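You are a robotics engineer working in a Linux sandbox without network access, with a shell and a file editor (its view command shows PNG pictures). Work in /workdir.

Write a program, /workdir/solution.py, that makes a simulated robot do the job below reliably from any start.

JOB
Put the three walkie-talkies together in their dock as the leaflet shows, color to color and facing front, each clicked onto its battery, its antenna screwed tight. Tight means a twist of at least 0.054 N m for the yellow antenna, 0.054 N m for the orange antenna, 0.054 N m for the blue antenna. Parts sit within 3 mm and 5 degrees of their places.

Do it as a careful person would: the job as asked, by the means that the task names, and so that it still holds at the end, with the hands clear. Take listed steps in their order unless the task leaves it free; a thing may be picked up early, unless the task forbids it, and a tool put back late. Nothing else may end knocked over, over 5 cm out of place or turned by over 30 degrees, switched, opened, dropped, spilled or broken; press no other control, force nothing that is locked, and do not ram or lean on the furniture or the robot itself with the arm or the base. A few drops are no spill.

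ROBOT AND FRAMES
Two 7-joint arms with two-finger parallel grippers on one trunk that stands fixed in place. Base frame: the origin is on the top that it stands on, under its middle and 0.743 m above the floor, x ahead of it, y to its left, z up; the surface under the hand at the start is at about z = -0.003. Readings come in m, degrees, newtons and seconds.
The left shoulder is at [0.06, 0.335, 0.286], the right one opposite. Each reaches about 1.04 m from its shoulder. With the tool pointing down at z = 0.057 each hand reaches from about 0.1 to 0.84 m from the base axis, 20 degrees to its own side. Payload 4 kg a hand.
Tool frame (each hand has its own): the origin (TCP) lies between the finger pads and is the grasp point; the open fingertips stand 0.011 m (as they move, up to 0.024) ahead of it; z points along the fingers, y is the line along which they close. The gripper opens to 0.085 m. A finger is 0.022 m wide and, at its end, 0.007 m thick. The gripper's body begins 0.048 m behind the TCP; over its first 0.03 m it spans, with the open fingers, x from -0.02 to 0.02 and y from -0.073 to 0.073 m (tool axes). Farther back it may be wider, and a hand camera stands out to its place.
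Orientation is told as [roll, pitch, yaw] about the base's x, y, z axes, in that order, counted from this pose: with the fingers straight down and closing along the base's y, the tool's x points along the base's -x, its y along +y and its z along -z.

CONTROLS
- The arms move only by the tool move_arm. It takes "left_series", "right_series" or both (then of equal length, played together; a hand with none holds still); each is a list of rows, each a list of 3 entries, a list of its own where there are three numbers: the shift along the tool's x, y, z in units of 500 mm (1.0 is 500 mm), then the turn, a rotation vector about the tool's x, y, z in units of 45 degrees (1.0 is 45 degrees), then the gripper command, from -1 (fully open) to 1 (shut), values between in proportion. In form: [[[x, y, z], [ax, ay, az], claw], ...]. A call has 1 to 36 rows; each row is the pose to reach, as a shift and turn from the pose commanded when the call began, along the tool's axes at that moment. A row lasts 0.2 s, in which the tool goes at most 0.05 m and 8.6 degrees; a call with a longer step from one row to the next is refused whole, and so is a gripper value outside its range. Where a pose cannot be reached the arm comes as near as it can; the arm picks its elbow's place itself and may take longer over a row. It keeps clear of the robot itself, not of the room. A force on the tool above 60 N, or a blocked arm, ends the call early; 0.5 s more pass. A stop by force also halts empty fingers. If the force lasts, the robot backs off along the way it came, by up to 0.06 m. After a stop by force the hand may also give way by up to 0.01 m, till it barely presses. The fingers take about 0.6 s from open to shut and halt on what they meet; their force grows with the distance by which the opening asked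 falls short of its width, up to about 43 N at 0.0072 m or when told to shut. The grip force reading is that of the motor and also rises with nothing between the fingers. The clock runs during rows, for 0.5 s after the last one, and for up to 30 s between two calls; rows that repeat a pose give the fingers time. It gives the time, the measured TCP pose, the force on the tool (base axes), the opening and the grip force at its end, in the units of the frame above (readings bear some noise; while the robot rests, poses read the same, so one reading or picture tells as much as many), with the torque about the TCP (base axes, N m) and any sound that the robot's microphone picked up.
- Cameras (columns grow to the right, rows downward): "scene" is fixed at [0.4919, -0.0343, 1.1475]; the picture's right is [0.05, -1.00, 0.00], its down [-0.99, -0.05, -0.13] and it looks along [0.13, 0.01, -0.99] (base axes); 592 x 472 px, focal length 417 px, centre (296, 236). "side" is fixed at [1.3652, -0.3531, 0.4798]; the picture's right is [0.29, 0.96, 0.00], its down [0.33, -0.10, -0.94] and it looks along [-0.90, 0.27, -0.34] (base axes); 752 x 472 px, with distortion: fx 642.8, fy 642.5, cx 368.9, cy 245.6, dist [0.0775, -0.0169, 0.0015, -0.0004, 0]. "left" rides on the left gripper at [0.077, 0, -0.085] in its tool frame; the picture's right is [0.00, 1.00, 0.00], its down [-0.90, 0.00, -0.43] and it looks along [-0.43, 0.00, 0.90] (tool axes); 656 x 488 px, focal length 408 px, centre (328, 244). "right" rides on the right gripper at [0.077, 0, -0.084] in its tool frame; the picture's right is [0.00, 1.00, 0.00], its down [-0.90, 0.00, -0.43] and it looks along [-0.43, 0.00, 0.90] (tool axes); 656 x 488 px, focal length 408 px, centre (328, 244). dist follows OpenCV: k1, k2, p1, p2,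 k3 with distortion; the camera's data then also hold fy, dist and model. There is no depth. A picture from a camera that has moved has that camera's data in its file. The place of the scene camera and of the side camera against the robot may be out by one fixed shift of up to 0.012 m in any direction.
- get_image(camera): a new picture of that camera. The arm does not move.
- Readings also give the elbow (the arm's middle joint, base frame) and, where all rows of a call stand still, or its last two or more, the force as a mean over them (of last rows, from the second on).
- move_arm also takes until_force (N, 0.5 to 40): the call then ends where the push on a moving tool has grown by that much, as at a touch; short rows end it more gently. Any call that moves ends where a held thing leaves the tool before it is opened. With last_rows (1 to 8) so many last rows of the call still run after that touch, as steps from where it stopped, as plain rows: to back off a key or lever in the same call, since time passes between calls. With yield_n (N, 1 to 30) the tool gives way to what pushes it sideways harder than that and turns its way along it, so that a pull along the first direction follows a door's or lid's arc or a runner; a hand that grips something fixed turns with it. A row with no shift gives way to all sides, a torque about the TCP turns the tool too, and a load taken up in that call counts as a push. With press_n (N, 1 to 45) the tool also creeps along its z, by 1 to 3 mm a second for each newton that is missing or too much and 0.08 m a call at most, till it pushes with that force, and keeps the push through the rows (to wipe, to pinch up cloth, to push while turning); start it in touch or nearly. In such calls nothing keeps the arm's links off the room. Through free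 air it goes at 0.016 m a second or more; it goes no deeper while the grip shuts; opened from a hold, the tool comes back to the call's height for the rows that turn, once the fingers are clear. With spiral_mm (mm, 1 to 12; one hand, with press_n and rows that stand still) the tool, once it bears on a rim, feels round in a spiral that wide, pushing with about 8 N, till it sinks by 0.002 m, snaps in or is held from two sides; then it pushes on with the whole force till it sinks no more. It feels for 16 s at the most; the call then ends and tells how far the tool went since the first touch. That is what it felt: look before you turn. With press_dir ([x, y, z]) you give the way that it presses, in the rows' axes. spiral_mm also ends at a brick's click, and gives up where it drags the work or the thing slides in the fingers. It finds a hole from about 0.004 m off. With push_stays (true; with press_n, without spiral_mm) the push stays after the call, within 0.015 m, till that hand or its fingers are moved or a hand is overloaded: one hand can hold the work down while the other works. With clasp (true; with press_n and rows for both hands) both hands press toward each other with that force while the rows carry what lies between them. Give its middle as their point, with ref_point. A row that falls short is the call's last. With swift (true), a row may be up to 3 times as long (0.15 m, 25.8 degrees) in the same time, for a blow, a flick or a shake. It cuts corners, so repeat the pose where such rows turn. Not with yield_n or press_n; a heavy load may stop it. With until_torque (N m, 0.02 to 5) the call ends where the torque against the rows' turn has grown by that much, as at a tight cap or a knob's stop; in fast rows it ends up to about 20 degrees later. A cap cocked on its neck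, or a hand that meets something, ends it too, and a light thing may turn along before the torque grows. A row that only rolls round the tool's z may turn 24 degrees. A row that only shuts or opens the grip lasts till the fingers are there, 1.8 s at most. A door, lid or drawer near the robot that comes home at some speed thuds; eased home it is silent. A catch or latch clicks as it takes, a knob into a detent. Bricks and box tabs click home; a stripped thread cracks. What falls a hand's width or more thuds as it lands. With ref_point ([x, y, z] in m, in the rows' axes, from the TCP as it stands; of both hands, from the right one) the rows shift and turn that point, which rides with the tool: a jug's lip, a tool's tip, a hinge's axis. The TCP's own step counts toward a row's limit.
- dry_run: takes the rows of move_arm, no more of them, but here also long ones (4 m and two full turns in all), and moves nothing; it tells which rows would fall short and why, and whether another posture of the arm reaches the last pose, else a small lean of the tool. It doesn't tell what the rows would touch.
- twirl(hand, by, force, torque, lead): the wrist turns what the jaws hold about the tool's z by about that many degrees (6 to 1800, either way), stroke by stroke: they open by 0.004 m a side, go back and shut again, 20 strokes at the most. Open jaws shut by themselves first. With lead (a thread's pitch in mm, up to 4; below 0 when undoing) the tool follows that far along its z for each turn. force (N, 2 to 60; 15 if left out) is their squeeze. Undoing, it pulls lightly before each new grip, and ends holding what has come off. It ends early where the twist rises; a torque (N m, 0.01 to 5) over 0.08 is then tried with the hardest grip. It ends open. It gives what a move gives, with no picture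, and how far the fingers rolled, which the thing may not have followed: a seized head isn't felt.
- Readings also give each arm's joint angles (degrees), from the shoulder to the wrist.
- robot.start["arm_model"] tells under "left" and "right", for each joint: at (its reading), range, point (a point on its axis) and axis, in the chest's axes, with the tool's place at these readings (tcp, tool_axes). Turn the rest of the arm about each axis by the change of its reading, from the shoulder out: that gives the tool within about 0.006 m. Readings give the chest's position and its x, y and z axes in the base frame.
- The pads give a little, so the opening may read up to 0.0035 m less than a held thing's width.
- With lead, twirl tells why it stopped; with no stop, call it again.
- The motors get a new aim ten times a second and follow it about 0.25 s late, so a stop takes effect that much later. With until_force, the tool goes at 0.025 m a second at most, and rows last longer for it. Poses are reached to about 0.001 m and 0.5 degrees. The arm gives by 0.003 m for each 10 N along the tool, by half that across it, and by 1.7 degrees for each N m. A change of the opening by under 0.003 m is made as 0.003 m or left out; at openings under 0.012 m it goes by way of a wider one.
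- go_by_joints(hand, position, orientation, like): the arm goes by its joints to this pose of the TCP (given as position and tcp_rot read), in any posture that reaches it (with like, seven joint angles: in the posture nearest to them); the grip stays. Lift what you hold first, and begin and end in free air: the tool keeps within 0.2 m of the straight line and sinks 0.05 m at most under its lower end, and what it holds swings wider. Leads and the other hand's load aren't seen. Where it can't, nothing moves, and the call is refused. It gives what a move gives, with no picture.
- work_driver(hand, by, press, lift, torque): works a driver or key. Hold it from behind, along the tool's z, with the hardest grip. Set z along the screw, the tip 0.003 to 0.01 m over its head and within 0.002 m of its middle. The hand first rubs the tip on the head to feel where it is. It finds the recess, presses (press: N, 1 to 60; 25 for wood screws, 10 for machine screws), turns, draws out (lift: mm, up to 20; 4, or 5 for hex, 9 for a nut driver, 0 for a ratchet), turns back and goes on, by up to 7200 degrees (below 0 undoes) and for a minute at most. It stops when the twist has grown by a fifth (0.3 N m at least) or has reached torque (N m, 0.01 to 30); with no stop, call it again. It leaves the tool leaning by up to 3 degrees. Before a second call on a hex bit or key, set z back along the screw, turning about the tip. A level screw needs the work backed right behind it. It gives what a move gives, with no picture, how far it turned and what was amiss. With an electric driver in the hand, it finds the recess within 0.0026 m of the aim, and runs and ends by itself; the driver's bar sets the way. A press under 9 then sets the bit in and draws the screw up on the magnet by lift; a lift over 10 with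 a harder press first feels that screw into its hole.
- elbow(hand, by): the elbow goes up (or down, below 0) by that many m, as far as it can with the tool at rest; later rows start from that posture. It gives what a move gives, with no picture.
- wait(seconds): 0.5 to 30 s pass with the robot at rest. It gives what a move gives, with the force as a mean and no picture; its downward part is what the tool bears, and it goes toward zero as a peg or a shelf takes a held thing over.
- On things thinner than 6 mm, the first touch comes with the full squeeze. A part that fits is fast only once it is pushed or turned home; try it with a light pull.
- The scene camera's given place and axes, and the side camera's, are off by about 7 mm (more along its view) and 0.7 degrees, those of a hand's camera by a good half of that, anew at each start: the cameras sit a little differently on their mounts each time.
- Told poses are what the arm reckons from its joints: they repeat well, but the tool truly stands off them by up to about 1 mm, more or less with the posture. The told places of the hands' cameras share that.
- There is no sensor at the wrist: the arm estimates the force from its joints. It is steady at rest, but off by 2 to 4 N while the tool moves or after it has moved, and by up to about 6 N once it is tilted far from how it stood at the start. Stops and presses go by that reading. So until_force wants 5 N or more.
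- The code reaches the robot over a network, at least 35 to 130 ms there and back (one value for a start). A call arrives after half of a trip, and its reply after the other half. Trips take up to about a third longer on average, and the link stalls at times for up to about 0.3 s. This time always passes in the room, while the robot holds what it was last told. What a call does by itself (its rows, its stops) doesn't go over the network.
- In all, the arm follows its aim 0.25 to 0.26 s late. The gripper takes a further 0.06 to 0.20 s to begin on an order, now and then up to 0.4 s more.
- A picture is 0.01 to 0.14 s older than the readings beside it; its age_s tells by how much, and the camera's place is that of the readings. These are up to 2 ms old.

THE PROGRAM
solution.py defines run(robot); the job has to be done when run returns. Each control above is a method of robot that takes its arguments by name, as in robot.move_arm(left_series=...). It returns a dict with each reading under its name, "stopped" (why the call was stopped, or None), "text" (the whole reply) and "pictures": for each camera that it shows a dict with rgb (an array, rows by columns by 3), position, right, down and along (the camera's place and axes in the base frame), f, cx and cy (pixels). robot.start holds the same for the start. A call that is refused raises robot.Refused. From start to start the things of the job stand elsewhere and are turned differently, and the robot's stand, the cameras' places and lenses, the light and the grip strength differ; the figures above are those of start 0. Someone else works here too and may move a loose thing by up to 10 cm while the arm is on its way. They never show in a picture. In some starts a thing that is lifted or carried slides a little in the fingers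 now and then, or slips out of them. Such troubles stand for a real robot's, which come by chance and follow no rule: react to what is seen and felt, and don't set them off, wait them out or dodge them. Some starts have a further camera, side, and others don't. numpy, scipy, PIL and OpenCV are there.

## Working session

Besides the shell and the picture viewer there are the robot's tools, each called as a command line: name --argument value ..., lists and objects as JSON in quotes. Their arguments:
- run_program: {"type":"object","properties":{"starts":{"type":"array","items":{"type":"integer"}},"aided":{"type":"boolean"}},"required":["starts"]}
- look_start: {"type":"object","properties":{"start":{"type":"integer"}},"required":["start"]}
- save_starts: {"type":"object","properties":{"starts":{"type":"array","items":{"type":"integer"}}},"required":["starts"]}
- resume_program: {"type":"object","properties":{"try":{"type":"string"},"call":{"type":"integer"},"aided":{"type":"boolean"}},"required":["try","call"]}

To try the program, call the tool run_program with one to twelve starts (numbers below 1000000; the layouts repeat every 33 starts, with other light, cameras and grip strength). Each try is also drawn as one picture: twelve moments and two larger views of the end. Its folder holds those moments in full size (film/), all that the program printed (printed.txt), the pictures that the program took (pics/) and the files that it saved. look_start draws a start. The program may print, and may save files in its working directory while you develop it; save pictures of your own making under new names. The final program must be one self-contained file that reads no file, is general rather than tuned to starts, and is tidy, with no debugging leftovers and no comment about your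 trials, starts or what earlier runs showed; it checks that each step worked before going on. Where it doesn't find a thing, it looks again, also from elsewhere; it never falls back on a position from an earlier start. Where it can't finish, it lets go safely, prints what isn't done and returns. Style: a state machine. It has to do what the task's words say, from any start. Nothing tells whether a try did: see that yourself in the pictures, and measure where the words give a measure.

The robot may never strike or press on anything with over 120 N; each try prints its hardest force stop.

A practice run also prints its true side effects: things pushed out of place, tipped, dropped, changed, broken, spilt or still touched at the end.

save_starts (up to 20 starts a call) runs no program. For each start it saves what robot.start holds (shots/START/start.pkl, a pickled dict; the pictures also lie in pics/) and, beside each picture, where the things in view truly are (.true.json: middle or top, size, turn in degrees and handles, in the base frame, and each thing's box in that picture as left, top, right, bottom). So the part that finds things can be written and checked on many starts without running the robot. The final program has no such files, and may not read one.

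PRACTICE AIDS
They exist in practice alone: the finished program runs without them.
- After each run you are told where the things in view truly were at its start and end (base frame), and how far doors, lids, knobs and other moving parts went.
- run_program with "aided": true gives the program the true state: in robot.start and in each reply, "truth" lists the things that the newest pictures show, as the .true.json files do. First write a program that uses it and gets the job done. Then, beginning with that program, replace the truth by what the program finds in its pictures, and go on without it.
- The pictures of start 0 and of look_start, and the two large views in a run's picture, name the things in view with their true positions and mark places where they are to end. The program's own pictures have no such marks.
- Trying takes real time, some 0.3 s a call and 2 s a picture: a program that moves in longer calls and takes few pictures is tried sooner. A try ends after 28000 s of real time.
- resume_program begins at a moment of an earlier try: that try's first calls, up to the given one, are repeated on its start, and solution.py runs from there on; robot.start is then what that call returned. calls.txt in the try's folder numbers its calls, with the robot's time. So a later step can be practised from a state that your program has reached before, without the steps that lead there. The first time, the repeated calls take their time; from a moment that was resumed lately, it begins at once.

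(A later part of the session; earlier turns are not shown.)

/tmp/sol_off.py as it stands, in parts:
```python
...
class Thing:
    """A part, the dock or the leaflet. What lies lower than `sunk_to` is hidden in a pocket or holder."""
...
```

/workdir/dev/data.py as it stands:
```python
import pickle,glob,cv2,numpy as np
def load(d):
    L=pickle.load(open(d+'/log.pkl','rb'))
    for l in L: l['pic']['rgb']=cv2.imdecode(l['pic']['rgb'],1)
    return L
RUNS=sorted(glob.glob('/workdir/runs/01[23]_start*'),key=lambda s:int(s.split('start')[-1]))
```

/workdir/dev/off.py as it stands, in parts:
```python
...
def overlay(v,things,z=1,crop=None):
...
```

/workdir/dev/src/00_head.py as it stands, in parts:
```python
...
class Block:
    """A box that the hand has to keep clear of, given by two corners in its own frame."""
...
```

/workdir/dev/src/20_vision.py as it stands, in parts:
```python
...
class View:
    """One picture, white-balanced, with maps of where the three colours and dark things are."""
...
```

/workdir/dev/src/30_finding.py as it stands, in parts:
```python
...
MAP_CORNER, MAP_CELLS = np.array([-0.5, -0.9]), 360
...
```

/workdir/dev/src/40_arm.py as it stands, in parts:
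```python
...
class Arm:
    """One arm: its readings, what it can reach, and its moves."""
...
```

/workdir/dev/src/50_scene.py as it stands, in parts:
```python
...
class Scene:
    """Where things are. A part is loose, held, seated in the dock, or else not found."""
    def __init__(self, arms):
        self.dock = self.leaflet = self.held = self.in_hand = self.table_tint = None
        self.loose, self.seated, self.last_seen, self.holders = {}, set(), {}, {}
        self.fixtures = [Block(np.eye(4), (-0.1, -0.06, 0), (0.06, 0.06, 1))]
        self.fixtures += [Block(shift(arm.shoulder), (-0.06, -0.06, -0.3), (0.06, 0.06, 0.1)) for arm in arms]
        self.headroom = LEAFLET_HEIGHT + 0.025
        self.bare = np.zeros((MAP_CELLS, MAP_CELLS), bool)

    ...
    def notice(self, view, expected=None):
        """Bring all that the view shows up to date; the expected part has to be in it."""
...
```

```bash
cd /workdir && cat dev/src/20_vision.py && cat dev/off.py && ls runs/014_start5 runs/014_start5/pics | head -60
```

```text
# ---------------------------------------------------------------- pictures

HUES = {"yellow": (49, 14), "orange": (18, 12), "blue": (218, 20)}
FINGERS = 255


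def camera_pose(picture):
    axes = np.column_stack([picture["right"], picture["down"], picture["along"]])
    return shift(picture["position"]) @ turn(Rotation.from_matrix(axes).as_rotvec())


def fill(canvas, outline, value):
    cv2.fillConvexPoly(canvas, np.round(outline * 8).astype(np.int32), value, shift=3)


def sample(image, pixels, how=cv2.INTER_LINEAR):
    pixels = np.asarray(pixels, np.float32)
    return cv2.remap(image, pixels[..., 0], pixels[..., 1], how, borderMode=cv2.BORDER_REPLICATE)


class View:
    """One picture, white-balanced, with maps of where the three colours and dark things are."""

    def __init__(self, picture, arm=None):
        self.arm, self.told = arm, camera_pose(picture)
        self.focal, self.centre = picture["f"], np.array([picture["cx"], picture["cy"]]) - 0.5
        rgb = np.asarray(picture["rgb"])
        if "dist" in picture:
            lens = np.array([[self.focal, 0, picture["cx"]], [0, self.focal, picture["cy"]], Z])
            rgb = cv2.undistort(rgb, lens, np.asarray(picture["dist"], float))
        self.size = np.array(rgb.shape[1::-1])
        self.grey = cv2.cvtColor(rgb, cv2.COLOR_RGB2GRAY)
        self.rgb = cv2.GaussianBlur(rgb.astype(np.float32) / 255, (0, 0), 0.8) + 0.002
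        self.fingers = np.zeros(rgb.shape[:2], np.uint8)
        if arm:
            self.mask_fingers()
            self.rgb /= arm.white
        self.map_colours()

    @property
    def pose(self):
        return self.told @ self.arm.lens_error if self.arm else self.told

    def project(self, points, pose=None):
        pose = self.pose if pose is None else pose
        local = (points - pose[:3, 3]) @ pose[:3, :3]
        return self.centre + self.focal * local[..., :2] / np.maximum(local[..., 2:], 0.01)

    def rays(self, pixels):
        flat = (np.asarray(pixels) - self.centre) / self.focal
        return unit(np.insert(flat, 2, 1.0, axis=-1)) @ self.pose[:3, :3].T

    def on_level(self, pixels, height):
        rays, eye = self.rays(pixels), self.pose[:3, 3]
        return eye + rays * (height - eye[2]) / np.minimum(rays[..., 2:], -0.05)

    def shows(self, pixels, margin=2):
        inside = ((pixels > margin) & (pixels < self.size - 1 - margin)).all(-1)
        column, row = np.moveaxis(np.clip(pixels, 0, self.size - 1).round().astype(int), -1, 0)
        return inside & (self.fingers[row, column] == 0)

    def mask_fingers(self):
        tip, pad = fingertip_lead(self.arm.opening), self.arm.opening / 2
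        sections = [(0.011, pad, pad + 0.007, tip), (0.011, pad, pad + 0.014, tip - 0.013),
                    (0.011, pad, pad + 0.016, tip - 0.038), (0.016, pad, pad + 0.031, tip - 0.041),
                    (0.02, pad - 0.002, pad + 0.032, tip - 0.055), (0.02, 0.006, pad / 3 + 0.06, -0.075)]
        for side in (-1, 1):
            for pair in zip(sections, sections[1:]):
                corners = np.array([(x, side * y, z) for half, inner, outer, z in pair
                                    for x in (-half, half) for y in (inner, outer)])
                pixels = self.project(apply(self.arm.pose, corners))
                fill(self.fingers, cv2.convexHull(np.float32(pixels)), FINGERS)
        self.fingers = cv2.dilate(self.fingers, np.ones((9, 9), np.uint8))

    def map_colours(self):
        hue, purity, self.light = cv2.split(cv2.cvtColor(self.rgb, cv2.COLOR_RGB2HSV))
        lit = ramp(self.light, 0.08, 0.16)
        wooden = ((hue < 65) & (purity > 0.2) & (purity < 0.66) & (self.light > 0.3)
                  & (self.fingers == 0))[::3, ::3]
        unlike_top = 1.0
        if wooden.mean() > 0.08:
            top_hue, top_purity = np.median(hue[::3, ::3][wooden]), np.median(purity[::3, ::3][wooden])
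            unlike_top = ramp(np.hypot((hue - top_hue) / 70, np.maximum(purity - top_purity, 0)), 0.1, 0.22)
        shade = self.light / np.percentile(self.light[::4, ::4], 85)
        purity_under_glare = purity + 0.12 * ramp(shade, 0.85, 1.05)
        self.paint = {}
        for colour, (middle, half) in HUES.items():
            off = np.abs((hue - middle + 180) % 360 - 180)
            strong = (ramp(purity_under_glare, 0.3, 0.5) if colour == "blue"
                      else ramp(purity_under_glare, 0.35, 0.6) * unlike_top)
            self.paint[colour] = np.float32(ramp(off, half + 4, half) * strong * lit)
        plain = 1 - np.maximum.reduce(list(self.paint.values()))
        self.paint["dark"] = np.float32(ramp(shade, 0.52, 0.38) * plain)
        self.paint["grey"] = np.float32(ramp(shade, 0.7, 0.55) * plain)


Outline = namedtuple("Outline", "thing finish corners pixels")


def draw(view, things):
    """The outlines of the things' pieces, far to near, and a picture of their numbers (from 1)."""
    camera, outlines = view.pose, []
    eye = camera[:3, 3]
    for thing in sorted(things, key=lambda t: (t.kind in KINDS, -np.linalg.norm(t.middle - eye))):
        if (thing.middle - eye) @ camera[:3, 2] < 0.04:
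            continue
        local_eye = between(thing.pose, camera)[:3, 3]
        body, *fittings = thing.pieces
        sides = [(local_eye - piece.corners[0]) @ piece.facing > 0 for piece in fittings]
        for piece in ([p for p, near in zip(fittings, sides) if not near and len(p.corners) > 4]
                      + [body] + [p for p, near in zip(fittings, sides) if near]):
            corners = np.maximum(piece.corners, [-1, -1, thing.sunk_to - thing.pose[2, 3]])
            pixels = view.project(apply(thing.pose, corners), camera)
            hull = cv2.convexHull(np.float32(pixels), returnPoints=False)[:, 0]
            finish = thing.colour if piece.finish == "paint" else piece.finish
            outlines.append(Outline(thing, finish, corners[hull], pixels[hull]))
    numbers = np.zeros_like(view.fingers)
    for number, outline in enumerate(outlines, 1):
        fill(numbers, outline.pixels, number)
    return outlines, numbers | view.fingers


Edges = namedtuple("Edges", "points normals targets weights")


def edge_points(view, thing, others):
    """Points along the thing's visible edges, with their outward normals and both finishes."""
    outlines, numbers = draw(view, [thing, *others])
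    finishes = np.full(256, "none", dtype="<U6")
    finishes[1:len(outlines) + 1] = [outline.finish for outline in outlines]
    found = []
    for number, outline in enumerate(outlines, 1):
        if outline.thing is not thing:
            continue
        sides = np.roll(outline.pixels, -1, 0) - outline.pixels
        lengths = np.linalg.norm(sides, axis=1)
        ends = np.cumsum(lengths)
        along = np.arange(0.01, ends[-1], max(4.0, ends[-1] / 200))
        side = np.searchsorted(ends, along)
        share = (1 - (ends[side] - along) / lengths[side])[:, None]
        points = outline.corners[side] * (1 - share) + np.roll(outline.corners, -1, 0)[side] * share
        found.append((points, unit(sides[side, ::-1] * [1, -1]), np.full(len(side), number)))
    if not found:
        return np.zeros((0, 3)), np.zeros((0, 2)), finishes[:0], finishes[:0]
    points, normals, own = map(np.concatenate, zip(*found))
    pixels = view.project(apply(thing.pose, points))
    inner, outer = sample(numbers, [pixels - 2 * normals, pixels + 2.5 * normals], cv2.INTER_NEAREST)
    keep = view.shows(pixels, 4) & (inner == own) & (outer != FINGERS) & (
        (finishes[outer] != finishes[own]) | (outer == 0))
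    return points[keep], normals[keep], finishes[own[keep]], finishes[outer[keep]]


def match_edges(view, thing, others, reach):
    """Where each edge point is found in the picture, within `reach` pixels along its normal."""
    points, normals, inner, outer = edge_points(view, thing, others)
    if len(points) < 6:
        return Edges(points[:0], normals[:0], np.zeros(0), np.zeros(0))
    pixels = view.project(apply(thing.pose, points))
    offsets = np.arange(-reach - 3, reach + 4)
    probes = pixels[:, None] + normals[:, None] * offsets[:, None]
    rgb, light = sample(view.rgb, probes), sample(view.light, probes)
    step = np.linalg.norm(rgb[:, 3:-1] - rgb[:, 1:-3], axis=-1)
    fitting = ramp(light[:, 4:] / light[:, :-4], 1.0, 1.4)
    for colour in set(COLOURS) & (set(inner) | set(outer)):
        paint = sample(view.paint[colour], probes) * np.sqrt(light / light.max(1, keepdims=True))
        fall = paint[:, :-4] - paint[:, 4:]
        fitting[outer == colour] = ramp(-fall[outer == colour], -0.05, 0.4)
        fitting[inner == colour] = ramp(fall[inner == colour], -0.05, 0.4)
    peaks = (step[:, 1:-1] >= step[:, :-2]) & (step[:, 1:-1] > step[:, 2:])
    strength = (step / (step + 0.06) * fitting * view.shows(probes[:, 2:-2]))[:, 1:-1] * peaks
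    offsets, rows = offsets[3:-3], np.arange(len(points))

    expected = np.zeros(len(points))
    if reach > 6:
        shifts = np.array(list(itertools.product(offsets[::2], repeat=2)))
        moved = shifts[np.hypot(*shifts.T) <= reach] @ normals.T
        support = cv2.dilate(np.float32(strength), np.ones((1, 5), np.uint8))
        votes = support[rows, moved.round().astype(int) + reach].sum(1)
        expected = moved[np.argmax(votes * (1 - 0.15 * np.abs(moved).max(1) / reach))]
    best = np.argmax(strength / (1 + ((offsets - expected[:, None]) / 4) ** 2), axis=1)
    before, at, after = (step[rows, best + i] for i in range(3))
    fine = np.clip(0.5 * (after - before) / np.maximum(2 * at - before - after, 1e-6), -0.5, 0.5)
    return Edges(points, normals, dot(normals, pixels) + offsets[best] + fine, strength[rows, best])


def refine(thing, views, others, leeway, reaches=(10, 4, 3), axes=None, lens_leeway=None):
    """Move the thing until its edges meet those in the views.

    `leeway` tells how far its middle may shift along, and it may turn about, the given axes (the
    base's if None). With `lens_leeway` the mounting error of the views' camera is fitted too.
    """
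    pivot = np.eye(4) if axes is None else axes.copy()
    pivot[:3, 3] = thing.middle
    rest = between(pivot, thing.pose)
    scale = np.r_[leeway, np.zeros(6) if lens_leeway is None else lens_leeway]
    free, state = np.flatnonzero(scale), np.zeros(12)
    if lens_leeway is not None:
        state[6:] = step_of(views[0].arm.lens_error) / scale[6:]

    def errors(state):
        step = state * scale
        pose = pivot @ nudge(step[:6]) @ rest
        cameras = [view.pose if lens_leeway is None else view.told @ nudge(step[6:]) for view in views]
        return np.concatenate([dot(e.normals, view.project(apply(pose, e.points), camera)) - e.targets
                               for view, camera, e in zip(views, cameras, edges)])

    for reach in reaches:
        edges = [match_edges(view, thing, others, reach) for view in views]
        trust = np.concatenate([e.weights for e in edges])
        if len(trust) == 0:
            return
        for tolerance in (reach / 2, reach / 4, 1.0):
            error = errors(state)
            slopes = np.array([errors(state + 0.01 * np.eye(12)[i]) - error for i in free]) / 0.01
            weighted = slopes * trust / (1 + (error / max(tolerance, 1.0)) ** 2) ** 2 / 4
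            state[free] -= np.linalg.solve(weighted @ slopes.T + np.eye(len(free)),
                                           weighted @ error + state[free])
        thing.pose = pivot @ nudge((state * scale)[:6]) @ rest
        if lens_leeway is not None:
            views[0].arm.lens_error = nudge((state * scale)[6:])


def stencil(view, thing, others=()):
    """A picture of numbers and each number's finish; what is not of the thing is "hidden"."""
    outlines, numbers = draw(view, [thing, *others])
    finishes = np.full(256, "hidden", dtype="<U6")
    finishes[:len(outlines) + 1] = ["none"] + [o.finish if o.thing is thing else "hidden" for o in outlines]
    return finishes, numbers


def share_in_view(view, thing, others):
    corners = apply(thing.pose, np.vstack([piece.corners for piece in thing.pieces]))
    pixels = view.project(np.maximum(corners, [-9, -9, thing.sunk_to]))
    finishes, numbers = stencil(view, thing, others)
    drawn = np.bincount(numbers.ravel(), minlength=256)[~np.isin(finishes, ("none", "hidden"))]
    return drawn.sum() / max(cv2.contourArea(cv2.convexHull(np.float32(pixels))), 1)


def agreement(view, thing, others):
    """The share of the thing's drawing that the picture bears out, less the stray paint round it."""
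    finishes, numbers = stencil(view, thing, others)
    drawn = np.uint8(~np.isin(finishes, ("none", "hidden")))[numbers]
    if drawn.sum() < 30:
        return 0.0
    rim = int(np.sqrt(drawn.sum()) / 4) + 2
    left, top, width, height = cv2.boundingRect(drawn)
    window = np.s_[max(top - rim, 0):top + height + rim, max(left - rim, 0):left + width + rim]
    numbers, drawn = numbers[window], drawn[window]
    seen = {finish: image[window] for finish, image in view.paint.items()}
    paint = seen.get(thing.colour, 0 * seen["dark"])
    seen["print"], seen["brass"] = (1 - paint) * (0.6 + 0.4 * seen["dark"]), 1 - seen["dark"]
    borne = sum(seen[finish][(finishes == finish)[numbers]].sum() for finish in set(finishes) & set(seen))
    around = cv2.dilate(drawn, np.ones((2 * rim + 1,) * 2, np.uint8)) & (numbers == 0)
    return float(borne / (drawn.sum() + (ramp(paint, 0.4, 1) * around).sum()))


def grade(view, thing, others):
    """How well the thing's edges and areas match the picture, from 0 to 1."""
    edges = match_edges(view, thing, others, 3)
    errors = dot(edges.normals, view.project(apply(thing.pose, edges.points))) - edges.targets
    tolerance = max(1.6, 0.0007 * view.focal / np.linalg.norm(thing.middle - view.pose[:3, 3]))
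    met = np.sum((np.abs(errors) < tolerance) & (edges.weights > 0.2)) / max(len(errors), 1)
    return (met + 2 * agreement(view, thing, others)) / 3
# offline helpers: from off import *
import sys,glob,types; sys.path.insert(0,'/workdir/dev')
src=''.join(open(f).read() for f in sorted(glob.glob('/workdir/dev/src/*.py')))
import tempfile; _d=tempfile.mkdtemp(); open(_d+'/sol_off.py','w').write(src); sys.path.insert(0,_d)
import sol_off as S
from sol_off import *
from data import *; from mont import mont
np.set_printoptions(precision=2,suppress=True,linewidth=170)
def views_of(L,A=None):
    A=A or {s:types.SimpleNamespace(lens_error=np.eye(4),white=np.ones(3,np.float32),side=s,calibrated=False) for s in('left','right')}
    for l in L:
        a=A.get(l['cam'])
        if a: a.pose=l['tool']; a.opening=l['opening']; a.lens_error=l.get('lens',a.lens_error)
        l['v']=View(l['pic'],a)
    return A
def true_thing(T,name):
    t=T[name]; P=shift(t['centre'])@turn(Z*t['yaw']*DEG)
    if 'dock' in name: return Thing('dock',None,P@shift(Z*.021))
    col,k=name.split(); k='radio' if k.startswith('walk') else k
    if t['tilt']>45: P=P@turn(X*np.pi/2)
    th=Thing(k,col,P@shift(-Z*t['size'][2]/2))
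    if k=='antenna' and th.pose[2,3]<0.02 and t['tilt']<10: th.sunk_to=th.pose[2,3]+0.012
    return th
NAMES=[f'{c} {k}' for k in('battery','walkie-talkie','antenna') for c in COLOURS]
def overlay(v,things,z=1,crop=None):
    im=np.uint8(np.clip(v.rgb*255,0,255)); im=cv2.resize(im,None,fx=z,fy=z,interpolation=cv2.INTER_CUBIC)
    c,_=cv2.findContours(v.fingers,cv2.RETR_LIST,cv2.CHAIN_APPROX_SIMPLE); cv2.drawContours(im,[k*z for k in c],-1,(255,0,255),1)
    for t in things:
        p,n,_,_=edge_points(v,t,[o for o in things if o is not t])
        for q in v.project(apply(t.pose,p)): cv2.circle(im,tuple(np.round((q+.5)*z-.5).astype(int).tolist()),1,(0,255,0),-1)
    if crop is not None:
        c=((v.project(crop[0])+.5)*z).astype(int); r=crop[1]*z; im=cv2.getRectSubPix(im,(2*r,2*r),(float(c[0]),float(c[1])))
    return im
def calib(L,A):
    out={}
    for s in A:
        V=[l for l in L if l['cam']==s and l['tag']=='cal']
        if len(V)<3: continue
        d=true_thing(V[0]['T'],'walkie-talkie dock'); p0=d.pose.copy()
        q=refine(d,[l['v'] for l in V],[],[.01,.01,.01,0,0,.05],(16,8,4,3),lens_leeway=[.003,.003,.004,.006,.006,.006])
        out[s]=(d,np.mean([grade(l['v'],d,[]) for l in V]),step_of(between(p0,d.pose)))
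    return out
def prepared(r):
    """log with calibrated, white-balanced views"""
    L=load(r); A=views_of(L); C=calib(L,A)
    for s in C:
        l=[l for l in L if l['cam']==s and l['tag']=='cal'][0]; f,n=stencil(l['v'],C[s][0]); w=np.median(l['v'].rgb[(f=='grey')[n]],0)*[1.03,1,.97]; A[s].white=np.float32(w/w.mean())
    views_of(L,A); return L,A,C
def perr(p,t):
    if p is None: return 'none'
    d=(p.middle-t.middle)*1000
    a=np.arccos(np.clip(p.pose[:3,2]@t.pose[:3,2],-1,1)) if p.kind=='antenna' else gap(p.pose,t.pose)[1]
    return '%.1f,%.1f,%.0f'%(np.hypot(*d[:2]),d[2],a/DEG)+('XXX' if np.linalg.norm(d)>8 or a>.2 else '')

def true_leaflet(T):
    t=T['walkie-talkie leaflet']; return Thing('leaflet',None,shift(t['centre'])@turn(Z*t['yaw']*DEG)@shift([0,-.1,-.1325]))
runs/014_start5:
calls.txt
dbg.txt
film
film.png
pics
printed.txt
solution.py
state062.pkl
state121.pkl
state125.pkl
state142.pkl
state159.pkl
state176.pkl
state206.pkl
state210.pkl
state239.pkl
state243.pkl
state272.pkl
state310.pkl
state332.pkl
state358.pkl
view013.pkl
view016.pkl
view019.pkl
view022.pkl
view025.pkl
view029.pkl
view032.pkl
view036.pkl
view041.pkl
view044.pkl
view047.pkl
view050.pkl
view053.pkl
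view056.pkl
view059.pkl
view062.pkl
view067.pkl
view074.pkl
view076.pkl
view083.pkl
view090.pkl
view097.pkl
view103.pkl
view110.pkl
view116.pkl
view121.pkl
view128.pkl
view135.pkl
view137.pkl
view142.pkl
view145.pkl
view152.pkl
view154.pkl
view159.pkl
view162.pkl
view169.pkl
view171.pkl
view176.pkl
```

```bash
cd /workdir && grep -v '^[0-9]*    \. ' runs/014_start12/dbg.txt | cut -c1-200 | grep -v ' plan \|dry ' | sed -n 1,120p
```

```text
0 == CLEAR_VIEW
12 == FIND_DOCK
12  spot_dock 6 0.77 [505. 180.]
12  spot_dock 7 0.69 [1185.  265.]
12  NO TRAVEL right [339.1 106.1 374.9] [ 586.5   59.5   -2.7   72.8 -120. ] 0.0s
12  NO TRAVEL right [353.6  55.6 367.1] [ 555.9   54.2   -1.3   69.5 -155.6] 0.0s
12  NO TRAVEL right [367.4 176.8 394.2] [656.8  60.8  -3.   82.4 -74.2] 0.0s
22  spot_dock 22 0.94 [475. 160.]
22  accept True 0.87 err[ 1.   1.  -7.6] yaw -1 tilt 0/0
22 == FIND_LEAFLET
26  leaflet 493 [ 352.2 -115.5  -17.6] 0.014264968134729383
26 == CALIBRATE
40  calib right 5 [ 0.4 -1.  -3.  -0.6 -0.2 -0. ] [0.88, 0.86, 0.95, 0.92, 0.92] err[0.7 0.5 0.3] yaw -1 tilt 0/0
64  calib left 5 [-1.3  0.8 -1.7 -0.   0.1 -0. ] [0.96, 0.94, 0.96, 0.96, 0.96] err[ 2.1  0.9 -0.5] yaw -0 tilt 0/0
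64 == SURVEY
66  pic 63 0.5s dock True sh 1.01 g 0.96 err[ 2.8  0.9 -0.5] yaw -0 tilt 0/0
66   NEW orange battery g 0.91 m 452 err[ 4.  -1.6 -0.9] yaw 2 tilt 0/0
66   NEW blue antenna g 0.82 m 0 err[ 4.7 -1.6 -1.1] yaw 0 tilt 0/0
70  pic 66 0.9s dock True sh 0.87 g 0.90 err[ 3.6  0.8 -0.5] yaw -0 tilt 0/0
70   NEW yellow radio g 0.88 m 197 err[ 1.7  1.1 -0.5] yaw -0 tilt 0/0
70   NEW orange radio g 0.92 m 68 err[ 1.6  0.9 -0.4] yaw 0 tilt 90/90
70   NEW blue radio g 0.91 m 246 err[ 1.6  1.6 -0.7] yaw 1 tilt 0/0
77  pic 69 0.8s dock False sh 0.04 g 0.80 err[ 3.6  0.8 -0.5] yaw -0 tilt 0/0
77   NEW yellow battery g 0.92 m 0 err[ 3.2 -0.6 -0.7] yaw -179 tilt 0/0
77   NEW yellow antenna g 0.86 m 0 err[ 3.5  0.6 -1. ] yaw 0 tilt 0/0
77   NEW orange antenna g 0.85 m 0 err[ 3.4 -0.2 -1. ] yaw 0 tilt 0/0
77   NEW blue battery g 0.89 m 100 err[ 3.6  0.2 -0.8] yaw 1 tilt 0/0
77 == CHOOSE
77 == PICK battery orange
77  NO TRAVEL left [447.3 -91.1 121.6] [592.5 -47.9  -0.   61.3  90.9] 0.0s
77 PRINT pick: the left hand finds no way to the orange battery
77 == RECOVER battery orange
77 == CHOOSE battery orange
77 == PICK battery orange
83  pic 76 0.1s dock False sh 0.01 g 0.66 err[ 3.6  0.8 -0.5] yaw -0 tilt 0/0
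83   exp orange battery g 0.92 m 452 err[ 1.6 -0.4 -0.5] yaw 0 tilt 0/0
90 == INSERT battery orange
94  pic 83 0.1s dock True sh 0.45 g 0.95 err[ 2.3  1.1 -0.5] yaw -0 tilt 0/0
94   held g 0.90 moved [ 0.7 -0.4 -5.5  0.1  0.1 -0. ] err[1.9 1.8 1.2] yaw 1 tilt 0/1 prior err[1.5 1.  6.7] yaw 1 tilt 0/1
96  pic 85 0.1s dock True sh 0.42 g 0.95 err[ 2.2  1.3 -0.5] yaw -0 tilt 0/0
96   held g 0.83 moved [-4.8 -0.1 -3.4  0.   5.2  0. ] err[ 2.  -0.5  2.5] yaw 0 tilt 5/0 prior err[2.  1.4 6.1] yaw 0 tilt 0/0
99  proud 13.3
103  pic 92 0.1s dock True sh 0.44 g 0.95 err[ 1.9  1.4 -0.5] yaw 0 tilt 0/0
103   held g 0.83 moved [ 0.6  0.1 -0.4  0.  -0.4  0. ] err[1.6 0.3 2.7] yaw -0 tilt 0/4 prior err[1.7 0.  3.1] yaw -0 tilt 1/4
106  proud 4.3
110  NO TRAVEL left [470.4 169.5  87.2] [ 463.3  -25.3    6.7   43.7 -118.3] 0.0s
110 PRINT insert: there is no way to carry the orange battery there
110 == RECOVER battery orange
111 == CHOOSE battery orange
111 == INSERT battery orange
113  pic 101 0.1s dock True sh 0.50 g 0.95 err[ 2.1  1.2 -0.5] yaw 0 tilt 0/0
113   held g 0.95 moved [ 6.9 -0.  -1.1  0.  -8.5  0. ] err[1.7 1.2 0.2] yaw 0 tilt 9/9 prior err[ 1.5 -0.8  1.7] yaw -0 tilt 0/9
115  pic 103 0.1s dock True sh 0.40 g 0.95 err[ 1.9  1.4 -0.5] yaw 0 tilt 0/0
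115   held g 0.89 moved [-3.2 -0.1  2.3  0.   3.7  0. ] err[1.7 0.6 1.3] yaw 0 tilt 4/0 prior err[ 1.6  1.7 -1. ] yaw 0 tilt 0/0
119  proud 4.0
121  pic 110 0.1s dock True sh 0.42 g 0.95 err[ 2.   0.7 -0.5] yaw 0 tilt 0/0
121   held g 0.88 moved [-0.5 -0.1  0.4  0.   0.6  0. ] err[ 1.7 -0.   2.1] yaw -0 tilt 1/3 prior err[1.6 0.1 1.7] yaw -0 tilt 0/3
125  proud 4.1
127  pic 117 0.1s dock True sh 0.42 g 0.95 err[ 1.9  0.7 -0.5] yaw 0 tilt 0/0
127   held g 0.88 moved [-0.6  0.1 -0.1 -0.   1.1  0. ] err[1.  0.2 2.7] yaw -0 tilt 2/2 prior err[1.1 0.1 2.8] yaw -0 tilt 1/2
130  proud 3.4
134  pic 123 0.1s dock True sh 0.43 g 0.96 err[ 1.9  1.3 -0.5] yaw 0 tilt 0/0
134   held g 0.88 moved [-0.9  0.2  0.3 -0.   1.2  0. ] err[1.1 0.2 2. ] yaw 0 tilt 1/3 prior err[1.3 0.4 1.7] yaw 0 tilt 0/3
137  proud 4.8
139  pic 129 0.1s dock True sh 0.44 g 0.95 err[ 1.7  0.9 -0.5] yaw 0 tilt 0/0
139   held g 0.88 moved [ 0.1  0.  -0.1  0.  -0.2  0. ] err[1.8 0.2 1.7] yaw 0 tilt 0/3 prior err[1.8 0.3 1.9] yaw 0 tilt 0/3
143  proud 3.8
145  pic 136 0.1s dock True sh 0.43 g 0.95 err[ 1.8  0.8 -0.5] yaw 0 tilt 0/0
145   held g 0.88 moved [-0.4 -0.2  0.2  0.1  0.4  0. ] err[1.2 0.1 2.3] yaw 0 tilt 1/3 prior err[1.  0.3 2.1] yaw 0 tilt 0/3
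149  proud 4.0
150 PRINT The orange battery does not go into its seat; it is set down and taken anew.
150 == PUT_AWAY battery orange
150 == SET_DOWN battery orange
156  pic 143 0.1s dock True sh 0.13 g 0.87 err[ 0.6 -0.1 -0.5] yaw 0 tilt 0/0
156   held g 0.84 moved [ 2.2  0.1 -3.  -0.  -3.1  0. ] err[ 0.9  0.7 -1.1] yaw 0 tilt 3/3 prior err[0.5 0.6 1.9] yaw 0 tilt 0/3
159  proud -3.0
162  pic 148 0.2s dock True sh 0.45 g 0.84 err[ 1.1  0.3 -0.5] yaw 0 tilt 0/0
162   exp orange battery g 0.84 m 452 err[ 1.5  1.2 -1.9] yaw -0 tilt 0/0
162 == CHOOSE battery orange
162 == EXAMINE battery yellow
167  pic 151 0.2s dock True sh 0.17 g 0.77 err[ 0.5  0.7 -0.5] yaw -0 tilt 0/0
167 == CHOOSE battery yellow
167 == PICK battery yellow
173  pic 154 0.1s dock False sh 0.05 g 0.83 err[ 0.5  0.7 -0.5] yaw -0 tilt 0/0
173   exp yellow battery g 0.90 m 253 err[ 1.9 -0.2 -0.3] yaw 1 tilt 0/0
180 == INSERT battery yellow
183  pic 161 1.2s dock True sh 0.46 g 0.87 err[ 0.7  1.1 -0.5] yaw 0 tilt 0/0
183   held g 0.77 moved [-0.4  0.1  0.1 -0.1  0.   0. ] err[1.2 0.1 0.1] yaw -0 tilt 0/0 prior err[ 1.5  0.5 -0.1] yaw -0 tilt 0/0
186  pic 163 0.3s dock True sh 0.39 g 0.87 err[ 0.5  0.7 -0.5] yaw 0 tilt 0/0
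186   held g 0.71 moved [-0.3 -0.2  0.5 -0.   0.1  0. ] err[ 0.7 -0.1 -0.5] yaw 0 tilt 0/0 prior err[ 0.5  0.2 -1. ] yaw 0 tilt 0/0
189  proud 0.8
190 == CHECK battery yellow
192  pic 168 0.6s dock True sh 0.80 g 0.82 err[ 0.8  1.2 -0.5] yaw 0 tilt 0/0
192  is_seated battery yellow True sh 1.02 g 0.92 err[ 1.3  0.2 -0.5] yaw 0 tilt 0/0
192 == CHOOSE battery yellow
192 == PICK battery orange
195  pic 171 0.4s dock True sh 0.44 g 0.79 err[ 0.7  0.3 -0.5] yaw 0 tilt 0/0
195   exp orange battery g 0.79 m 1429 err[ 1.5  1.6 -1.1] yaw -0 tilt 0/0
203 == INSERT battery orange
208  pic 178 0.1s dock True sh 0.76 g 0.85 err[ 1.3  1.  -0.5] yaw 0 tilt 0/0
208   held g 0.84 moved [-0.2  0.2 -0.1 -0.8 -0.1  0. ] err[ 0.4  1.1 -1.9] yaw 0 tilt 1/0 prior err[ 1.   1.4 -1.8] yaw 0 tilt 0/0
210  pic 180 0.1s dock True sh 0.56 g 0.79 err[ 1.   0.8 -0.5] yaw 0 tilt 0/0
210   held g 0.74 moved [-0.2  1.  -0.3  0.8 -0.1  0. ] err[-0.3  0.3 -2.1] yaw 0 tilt 1/1 prior err[ 0.2  0.5 -1.8] yaw 0 tilt 0/1
212  proud -0.8
214 == CHECK battery orange
216  pic 185 0.1s dock True sh 0.78 g 0.86 err[ 1.4  0.8 -0.5] yaw 0 tilt 0/0
216  is_seated battery orange True sh 1.02 g 0.78 err[ 0.4  0.8 -0.5] yaw 0 tilt 0/0
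216 == CHOOSE battery orange
216 == PICK battery blue
221  pic 188 0.1s dock False sh 0.00 g 0.00 err[ 1.4  0.8 -0.5] yaw 0 tilt 0/0
221   exp blue battery g 0.95 m 409 err[ 2.6 -0.7 -1.2] yaw 1 tilt 0/0
228 == INSERT battery blue
232  pic 195 0.1s dock True sh 0.56 g 0.89 err[ 2.2  0.8 -0.5] yaw 0 tilt 0/0
232   held g 0.92 moved [ 0.9 -0.2  0.8 -0.  -0.1 -0. ] err[ 0.9  1.1 -0.6] yaw 0 tilt 0/0 prior err[ 0.6  0.2 -1.4] yaw 0 tilt 0/0
234  pic 197 0.1s dock True sh 0.52 g 0.87 err[ 2.   0.4 -0.5] yaw 0 tilt 0/0
234   held g 0.83 moved [ 0.2 -0.3  0.3  0.   0.2 -0. ] err[ 0.6  0.8 -0.9] yaw 0 tilt 0/0 prior err[ 0.3  0.5 -1.2] yaw 0 tilt 0/0
237  proud -0.1
238 == CHECK battery blue
240  pic 202 0.0s dock True sh 0.69 g 0.91 err[ 1.8 -0.  -0.5] yaw 0 tilt 0/0
240  is_seated battery blue True sh 1.02 g 0.90 err[ 0.4 -0.1 -0.5] yaw 0 tilt 0/0
```

```bash
cd /workdir && cat dev/data.py && ls runs/014_start5/pics | head -8 && cat runs/014_start5/pics/$(ls runs/014_start5/pics | grep json | sed -n 9p) | head -c 600; echo; head -c 900 runs/014_start5/calls.txt; cat dev/src/30_finding.py
```

```text
import pickle,glob,cv2,numpy as np
def load(d):
    L=pickle.load(open(d+'/log.pkl','rb'))
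    for l in L: l['pic']['rgb']=cv2.imdecode(l['pic']['rgb'],1)
    return L
RUNS=sorted(glob.glob('/workdir/runs/01[23]_start*'),key=lambda s:int(s.split('start')[-1]))
000_left.json
000_left.png
000_right.json
000_right.png
000_scene.json
000_scene.png
000_side.json
000_side.png
{"position": [0.5506, -0.5119, 0.5002], "right": [-1.0, 0.0003, 0.0022], "down": [0.0012, 0.9028, 0.4302], "along": [-0.0018, 0.4302, -0.9028], "f": 408.3, "cx": 328.0, "cy": 244.0, "age_s": 0.033}
1 0.1 s dry_run
2 5.2 s move_arm
3 5.3 s dry_run
4 7.3 s move_arm
5 7.4 s get_image
6 7.6 s get_image
7 7.8 s dry_run
8 7.9 s dry_run
9 8.0 s dry_run
10 8.1 s dry_run
11 8.2 s dry_run
12 12.9 s move_arm
13 13.0 s get_image
14 13.3 s dry_run
15 16.1 s move_arm
16 16.1 s get_image
17 16.2 s dry_run
18 17.8 s move_arm
19 17.9 s get_image
20 18.2 s dry_run
21 21.5 s move_arm
22 21.6 s get_image
23 21.7 s dry_run
24 23.7 s move_arm
25 23.8 s get_image
26 25.4 s elbow
27 25.4 s dry_run
28 28.2 s move_arm
29 28.3 s get_image
30 28.4 s dry_run
31 31.6 s move_arm
32 31.7 s get_image
33 33.9 s elbow
34 34.0 s dry_run
35 35.9 s move_arm
36 36.0 s get_image
37 36.2 s dry_run
38 43.4 s move_arm
39 43.5 s dry_run
40 50.9 s move_arm
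41 51.0 s get_image
42 51.1 s dry_run
43 53.0 s move_arm
44 53.1 s get_image
45 53.2 s dry_run
46 56.4 s move_arm
47 56.5 s get_image
48 56.6 s dry_run
49 59.4 s move_arm
5

# ---------------------------------------------------------------- finding things

CELL = 0.005
MAP_CORNER, MAP_CELLS = np.array([-0.5, -0.9]), 360


def map_points(height):
    cells = np.moveaxis(np.indices((MAP_CELLS, MAP_CELLS)), 0, -1)
    return np.insert(MAP_CORNER + CELL * cells, 2, height, axis=-1)


def plan_view(view, image, height):
    """The image laid onto a level of the map (rows along x), and where the view shows that."""
    pixels = view.project(map_points(height))
    return sample(image, pixels), view.shows(pixels)


def spot_dock(view):
    """The likeliest place of the dock, a dark top with three labels in a row, and its score."""
    rgb, shown = plan_view(view, view.rgb, DOCK_HEIGHT)
    rgb = cv2.GaussianBlur(rgb, (0, 0), 0.8) / np.percentile(view.light[::4, ::4], 85)
    (red, green, blue), light = cv2.split(rgb), rgb.max(-1)
    maps = {"yellow": ramp(green - blue - np.abs(red - green), -0.05, 0.3) ** 2,
            "orange": ramp(red - green - np.abs(green - blue), -0.05, 0.15) ** 2,
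            "blue": ramp(blue - red, -0.05, 0.25) ** 2,
            "dark": ramp(light, 0.65, 0.15), "grey": ramp(light, 0.9, 0.45)}
    maps = {name: np.pad(np.log(np.where(shown, value, 0.2) + 0.02), 30, constant_values=-4)
            for name, value in maps.items()}
    probes = [probe for colour, x in POCKET_X.items() for side in (-1, 1)
              for probe in ((colour, x + side * 0.017, -0.033), ("dark", x + side * 0.012, 0.0),
                            ("grey", x + side * 0.022, 0.034), ("grey", x + side * 0.039, -0.025))]
    best = -np.inf, None
    for yaw in np.arange(0, 360, 3) * DEG:
        score = 0
        for name, x, y in probes:
            row, column = 30 + np.round(turn(Z * yaw)[:2, :2] @ [x, y] / CELL).astype(int)
            score = score + maps[name][row:row + MAP_CELLS, column:column + MAP_CELLS]
        if score.max() > best[0]:
            place = MAP_CORNER + CELL * np.array(np.unravel_index(score.argmax(), score.shape))
            best = score.max(), shift([*place, DOCK_HEIGHT]) @ turn(Z * yaw)
    return np.exp(best[0] / len(probes)), Thing("dock", pose=best[1])


def calibrate_camera(arm, views, dock):
    """Fit the dock and the mounting of the arm's camera, and take its white from the dock's grey."""
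    if len(views) < 3:
        return False
    refine(dock, views, [], [0.01, 0.01, 0.01, 0, 0, 0.05], (24, 12, 6, 3),
           lens_leeway=[0.003, 0.003, 0.004, 0.006, 0.006, 0.006])
    if np.median([grade(view, dock, []) for view in views]) < GOOD_FIT:
        raise DockMoved("the views of the dock do not agree")
    finishes, numbers = stencil(views[0], dock)
    white = np.median(views[0].rgb[(finishes == "grey")[numbers]], axis=0) * arm.white * [1.03, 1, 0.97]
    arm.white = np.float32(white / white.mean())
    return True


def common_points(first, second):
    """Points of texture that both views show, placed where their rays meet."""
    sift = cv2.SIFT_create()
    (spots, looks), (other_spots, other_looks) = (
        sift.detectAndCompute(view.grey, ~view.fingers) for view in (first, second))
    if not spots or not other_spots:
        return np.zeros((0, 3))
    matches = cv2.BFMatcher(crossCheck=True).match(looks, other_looks)
    rays = first.rays([spots[match.queryIdx].pt for match in matches])
    other_rays = second.rays([other_spots[match.trainIdx].pt for match in matches])
    baseline, across = second.pose[:3, 3] - first.pose[:3, 3], np.cross(rays, other_rays)
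    depth = dot(np.cross(baseline, other_rays), across) / (dot(across, across) + 1e-9)
    met = (np.abs(unit(across) @ baseline) < 0.003) & (depth > 0.15)
    return first.pose[:3, 3] + rays[met] * depth[met, None]


def spot_leaflet(points, level):
    """The leaning board that the points show, and how far it may be off sideways; or None."""
    points = points[(points[:, 2] > level + 0.02) & (points[:, 2] < level + LEAFLET_HEIGHT)]
    best, random = np.zeros(len(points), bool), np.random.default_rng(0)
    for _ in range(1500 if len(points) > 20 else 0):
        first, second, third = random.choice(points, 3, replace=False)
        normal, offsets = unit(np.cross(second - first, third - first)), points - first
        near = (np.abs(offsets @ normal) < 0.004) & (np.linalg.norm(offsets, axis=1) < 0.4)
        if 0.4 < abs(normal[2]) < 0.6 and np.sum(near & (points[:, 2] > level + 0.1)) > 6:
            best = max(best, near, key=np.sum)
    if best.sum() < 20:
        return None, np.inf
    middle = points[best].mean(0)
    normal = np.linalg.svd(points[best] - middle, full_matrices=False)[2][2]
    frame = shift([*middle[:2], level]) @ turn(Z * (bearing(normal * normal[2]) + np.pi / 2))
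    left, right = np.percentile((points[best] - middle) @ frame[:3, 0], (2, 98))
    pose = frame @ shift([(left + right) / 2, LEAFLET_RUN * (level - middle[2]), 0])
    return Thing("leaflet", pose=pose), abs(LEAFLET_HALF - 0.02 - (right - left) / 2)


FACES = (0 * X, X * np.pi / 2, -X * np.pi / 2, Y * np.pi / 2, -Y * np.pi / 2)
PAINT_AREA = {"battery": (5e-4, 9e-3), "radio": (5e-4, 12e-3), "antenna": (5e-5, 2e-3)}
AT_REST = np.array([0.01, 0.01, 0.0015, 0.002, 0.002, 0.3])
ASKEW = np.array([0.01, 0.01, 0.01, 0.2, 0.2, 0.3])
GOOD_FIT = 0.68


def resting(part, face, yaw, place, level):
    """The part's pose when it rests on the level, tipped onto a face, its middle over the place."""
    pose = turn(Z * yaw) @ turn(face) @ shift(-part.core)
    return shift([*place[:2], level + np.abs(pose[2, :3]) @ part.body / 2]) @ pose


def largest_patch(view, colour, done):
    """The largest patch of a colour outside the mask `done`, as a mask."""
    mask = np.uint8((view.paint[colour] > 0.7) & ~done)
    mask = cv2.morphologyEx(mask, cv2.MORPH_OPEN, np.ones((3, 3), np.uint8))
    mask = cv2.morphologyEx(mask, cv2.MORPH_CLOSE, np.ones((7, 7), np.uint8))
    count, labels, stats, _ = cv2.connectedComponentsWithStats(mask)
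    return labels == (1 + stats[1:, cv2.CC_STAT_AREA].argmax() if count > 1 else -1)


def guesses(view, part, place, level):
    """The five ways of resting near the place whose drawings suit the picture best."""
    every, play = int(np.ceil(view.focal / np.linalg.norm(place - view.pose[:3, 3]) / 500)), 12
    evidence = np.dstack([view.paint[part.colour], view.paint["dark"]])[::every, ::every] * 2 - 1
    evidence[view.fingers[::every, ::every] > 0] = 0
    evidence = np.pad(evidence, ((play, play), (play, play), (0, 0)))
    worth = {part.colour: (1, 0), "dark": (0, 0.7), "print": (-0.4, 0.4)}

    def slide(guess):
        finishes, numbers = stencil(view, guess)
        numbers = numbers[::every, ::every] % FINGERS
        left, top, width, height = cv2.boundingRect(numbers)
        if width == 0:
            return -np.inf
        pattern = np.float32([worth.get(finish, (0, 0)) for finish in finishes[:numbers.max() + 1]])
        _, score, _, spot = cv2.minMaxLoc(cv2.matchTemplate(
            evidence[top:top + height + 2 * play, left:left + width + 2 * play],
            pattern[numbers[top:top + height, left:left + width]], cv2.TM_CCORR))
        pixel = view.project(guess.middle) + (np.array(spot) - play) * every
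        guess.pose = shift(view.on_level(pixel, guess.middle[2]) - guess.middle) @ guess.pose
        return score

    ways = [part.at(resting(part, face, yaw * DEG, place, level)) for yaw in range(0, 360, 20)
            for face in (FACES[1:2] if part.kind == "antenna" else FACES)]
    if part.kind == "antenna":
        ways += [Thing(*part.key, shift([*place[:2], level]), level + sunk) for sunk in (0, HOLDER_HEIGHT)]
    return sorted(ways, key=slide)[-5:]


def settle(view, part, others):
    """Fit a resting part to the view, letting it lie askew only if that is much better."""
    refine(part, [view], others, AT_REST)
    mark = grade(view, part, others)
    if 0.5 < mark < 0.78:
        askew = part.at(part.pose)
        refine(askew, [view], others, ASKEW, (10, 6, 4, 3))
        if grade(view, askew, others) > mark + 0.1:
            part.pose, mark = askew.pose, grade(view, askew, others) - 0.05
    return mark


def spot_parts(view, colour, dock, known):
    """The parts of a colour that the view shows besides the known things."""
    known, done = list(known), np.zeros(view.fingers.shape, bool)
    for _ in range(6):
        done |= cv2.dilate(draw(view, known)[1], np.ones((7, 7), np.uint8)) > 0
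        patch = largest_patch(view, colour, done)
        if patch.sum() < 50:
            return
        centre, level = np.argwhere(patch).mean(0)[::-1], dock.pose[2, 3]
        if dock.block().distance(view.on_level(centre, level + 0.02)) > 0.021:
            level += TRAY_FLOOR - DOCK_HEIGHT
        place = view.on_level(centre, level + 0.025)
        distance = np.linalg.norm(place - view.pose[:3, 3])
        area = patch.sum() * (distance / view.focal) ** 2
        fits = [(settle(view, guess, known), guess)
                for kind, (least, most) in PAINT_AREA.items() if least < area < most and distance < 0.6
                for guess in guesses(view, Thing(kind, colour), place, level)
                if agreement(view, guess, known) > 0.45]
        mark, part = max(fits, key=lambda fit: fit[0], default=(0, None))
        if mark > GOOD_FIT and share_in_view(view, part, known) > 0.75:
            known.append(part)
            yield part
        else:
            done |= patch


def fittings_seen(view, part, others):
    """The area of the part's labels, keys and knobs that is seen, less that which is missed."""
    finishes, numbers = stencil(view, part, others)
    fittings = np.uint8(np.isin(finishes, ("dark", "print")))[numbers]
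    body = np.zeros_like(numbers)
    fill(body, cv2.convexHull(np.float32(view.project(apply(part.pose, part.pieces[0].corners)))), 1)
    beside = (cv2.dilate(fittings & ~body, np.ones((15, 15), np.uint8)) > 0) & (numbers == 0)
    backdrop = np.percentile(view.light[beside], 60) if beside.any() else 1.0
    inside = cv2.erode(fittings, np.ones((4, 4), np.uint8)) > 0
    seen = np.where(body[inside], 1 - view.paint[part.colour][inside],
                    ramp(view.light[inside] / backdrop, 0.8, 0.55))
    return np.sum(2 * seen - 1) * (np.linalg.norm(part.middle - view.pose[:3, 3]) / view.focal) ** 2


def weigh_sides(view, part, others):
    """Count the view's vote on which way round the part is, and turn it the winning way."""
    poses = [part.pose @ shift(part.core) @ turn(axis * np.pi) @ shift(-part.core)
             for axis in (0 * X, X, Y, Z)]
    votes = part.votes + [fittings_seen(view, part.at(pose), others) for pose in poses]
    part.pose, part.votes = poses[votes.argmax()], votes[np.arange(4) ^ votes.argmax()]
```

```bash
cd /workdir && ls runs/014_start5/pics | grep png | tr '\n' ' '; echo; grep -n get_image runs/014_start5/calls.txt | awk '{printf "%s ", $1}' | sed 's/[0-9]*://g'; ls runs/014_start5/pics | grep -c true
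```

```text
000_left.png 000_right.png 000_scene.png 000_side.png 006_scene.png 007_side.png 015_right.png 018_right.png 021_right.png 025_right.png 029_right.png 033_right.png 037_right.png 041_right.png 048_left.png 051_left.png 055_left.png 058_left.png 062_left.png 065_left.png 069_left.png 072_left.png 079_right.png 088_right.png 090_right.png 098_right.png 106_right.png 114_right.png 121_right.png 128_right.png 135_right.png 141_right.png 149_right.png 158_right.png 160_right.png 165_right.png 169_right.png 177_right.png 179_right.png 184_right.png 188_right.png 196_right.png 198_right.png 203_right.png 207_right.png 214_right.png 217_right.png 224_right.png 236_right.png 243_right.png 251_right.png 253_right.png 261_right.png 271_right.png 279_right.png 286_right.png 288_right.png 296_right.png 306_right.png 310_right.png 319_right.png 321_right.png 348_right.png 353_right.png 360_right.png 362_right.png 372_right.png 376_right.png 384_right.png 386_right.png 399_right.png 404_right.png 
5 6 13 16 19 22 25 29 32 36 41 44 47 50 53 56 59 62 67 74 76 83 90 97 103 110 116 121 128 135 137 142 145 152 154 159 162 169 171 176 179 186 188 195 206 213 220 222 229 239 246 253 255 262 272 275 283 285 310 314 321 323 332 336 343 345 358 362 0
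```

```bash
cd /workdir && cat >> dev/off.py <<'EOF'

# ---- replay of views saved by the hook
import json,os,pickle
def _thing(t):
    if not t: return None
    th=Thing(*t[:4]); th.votes=t[4]; return th
def _arm(d):
    a=Arm.__new__(Arm); a.__dict__.update(d); return a
def _scene(d,arms):
    s=Scene(arms); s.dock,s.leaflet,s.held=_thing(d['dock']),_thing(d['leaflet']),_thing(d['held']); s.in_hand=d['in_hand']
    s.loose={t.key:t for t in map(_thing,d['loose'])}; s.seated=d['seated']; s.table_tint=d['tint']; s.headroom=d.get('headroom',0.112)
    s.fixtures=[Block(p,-h,h) for p,h in d['fix']]
    s.holders={k:Block(p,-h,h) for k,(p,h) in d.get('holders',{}).items()}
    if d['bare'] is not None: s.bare=np.unpackbits(d['bare'])[:MAP_CELLS**2].reshape(MAP_CELLS,-1)>0
    return s
def rundir(r): return r if os.path.isdir(r) else sorted(glob.glob('/workdir/runs/'+r))[-1]
def picfile(r,n):
    r=rundir(r); calls=[int(l.split()[0]) for l in open(r+'/calls.txt') if 'get_image' in l]
    files=[f for f in sorted(glob.glob(r+'/pics/*.png'),key=lambda f:int(os.path.basename(f).split('_')[0])) if not os.path.basename(f).startswith('000')]
    return files[calls.index(n)]
def replay(r,n):
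    """scene (before the photo was noticed), view, truth"""
    r=rundir(r); d=pickle.load(open(r+'/view%03d.pkl'%n,'rb')); f=picfile(r,n)
    pic=json.load(open(f[:-3]+'json')); pic['rgb']=cv2.imread(f)[...,::-1].copy()
    a=_arm(d['arm']); return _scene(d['scene'],[a]),View(pic,a),d.get('truth')
def views_in(r): return [int(os.path.basename(f)[4:-4]) for f in sorted(glob.glob(rundir(r)+'/view*.pkl'))]
def state(r,n):
    d=pickle.load(open(rundir(r)+'/state%03d.pkl'%n,'rb')); arms=[_arm(a) for a in d['arms']]
    return _scene(d['scene'],arms),arms
def show(ims,cols=2,name='m'):
    h=max(i.shape[0] for i in ims); w=max(i.shape[1] for i in ims); ims=[np.pad(i,((0,h-i.shape[0]),(0,w-i.shape[1]),(0,0))) for i in ims]
    while len(ims)%cols: ims.append(ims[0]*0)
    cv2.imwrite('/workdir/dev/%s.png'%name,np.vstack([np.hstack(ims[i:i+cols]) for i in range(0,len(ims),cols)])[...,::-1])
EOF
cat > /tmp/a.py <<'EOF'
from off import *
ims=[]
for r,n in (('014_start5',74),('014_start5',76),('014_start5',83),('014_start12',83),('014_start12',85),('014_start12',101)):
    s,v,_=replay(r,n); s.notice(v); ims.append(overlay(v,[s.held,s.dock]))
show(ims,3)
EOF
cd dev && OMP_NUM_THREADS=1 PYTHONPATH=. python3 /tmp/a.py
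```

```text
Traceback (most recent call last):
  File "/tmp/a.py", line 1, in <module>
    from off import *
  File "/workdir/dev/off.py", line 5, in <module>
    import sol_off as S
  File "/tmp/tmpjinwg_1y/sol_off.py", line 14, in <module>
    import cv2
ModuleNotFoundError: No module named 'cv2'
```

View /workdir/dev/m.png

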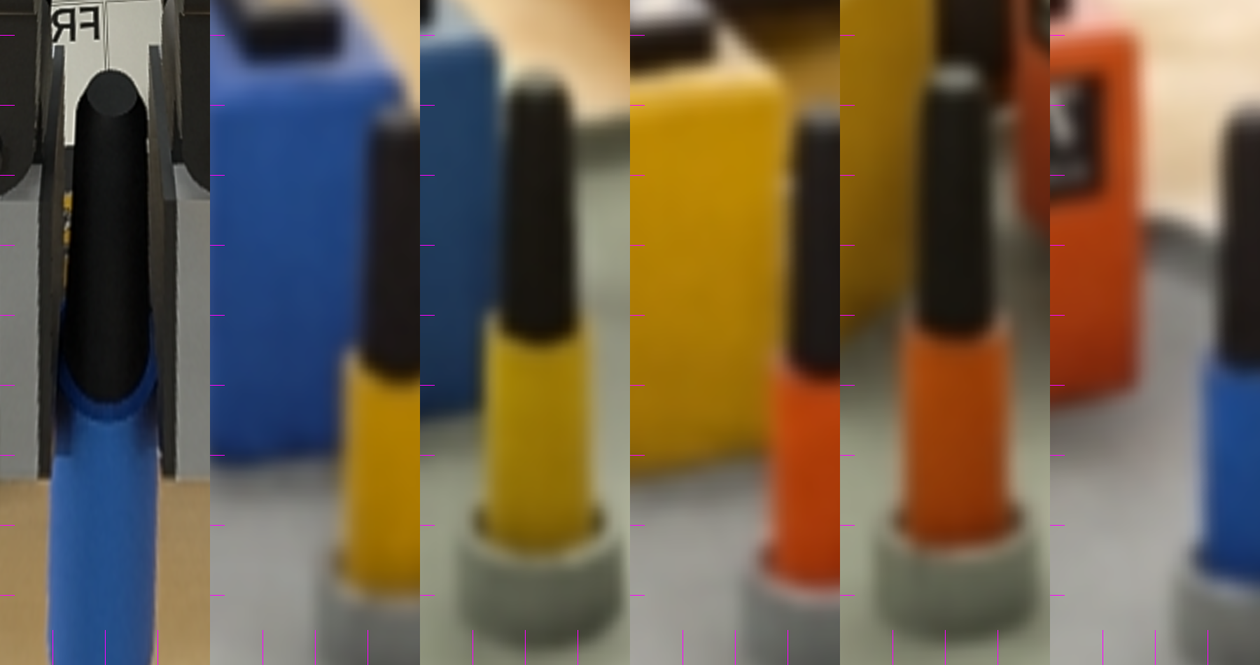

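```bash
cd /workdir && cat > dev/py <<'EOF'
#!/bin/bash
cd /workdir; OMP_NUM_THREADS=1 PYTHONPATH=/workdir/dev:$PYTHONPATH exec python3 "$@"
EOF
chmod +x dev/py; dev/py /tmp/a.py
```

```text
(no output)
```

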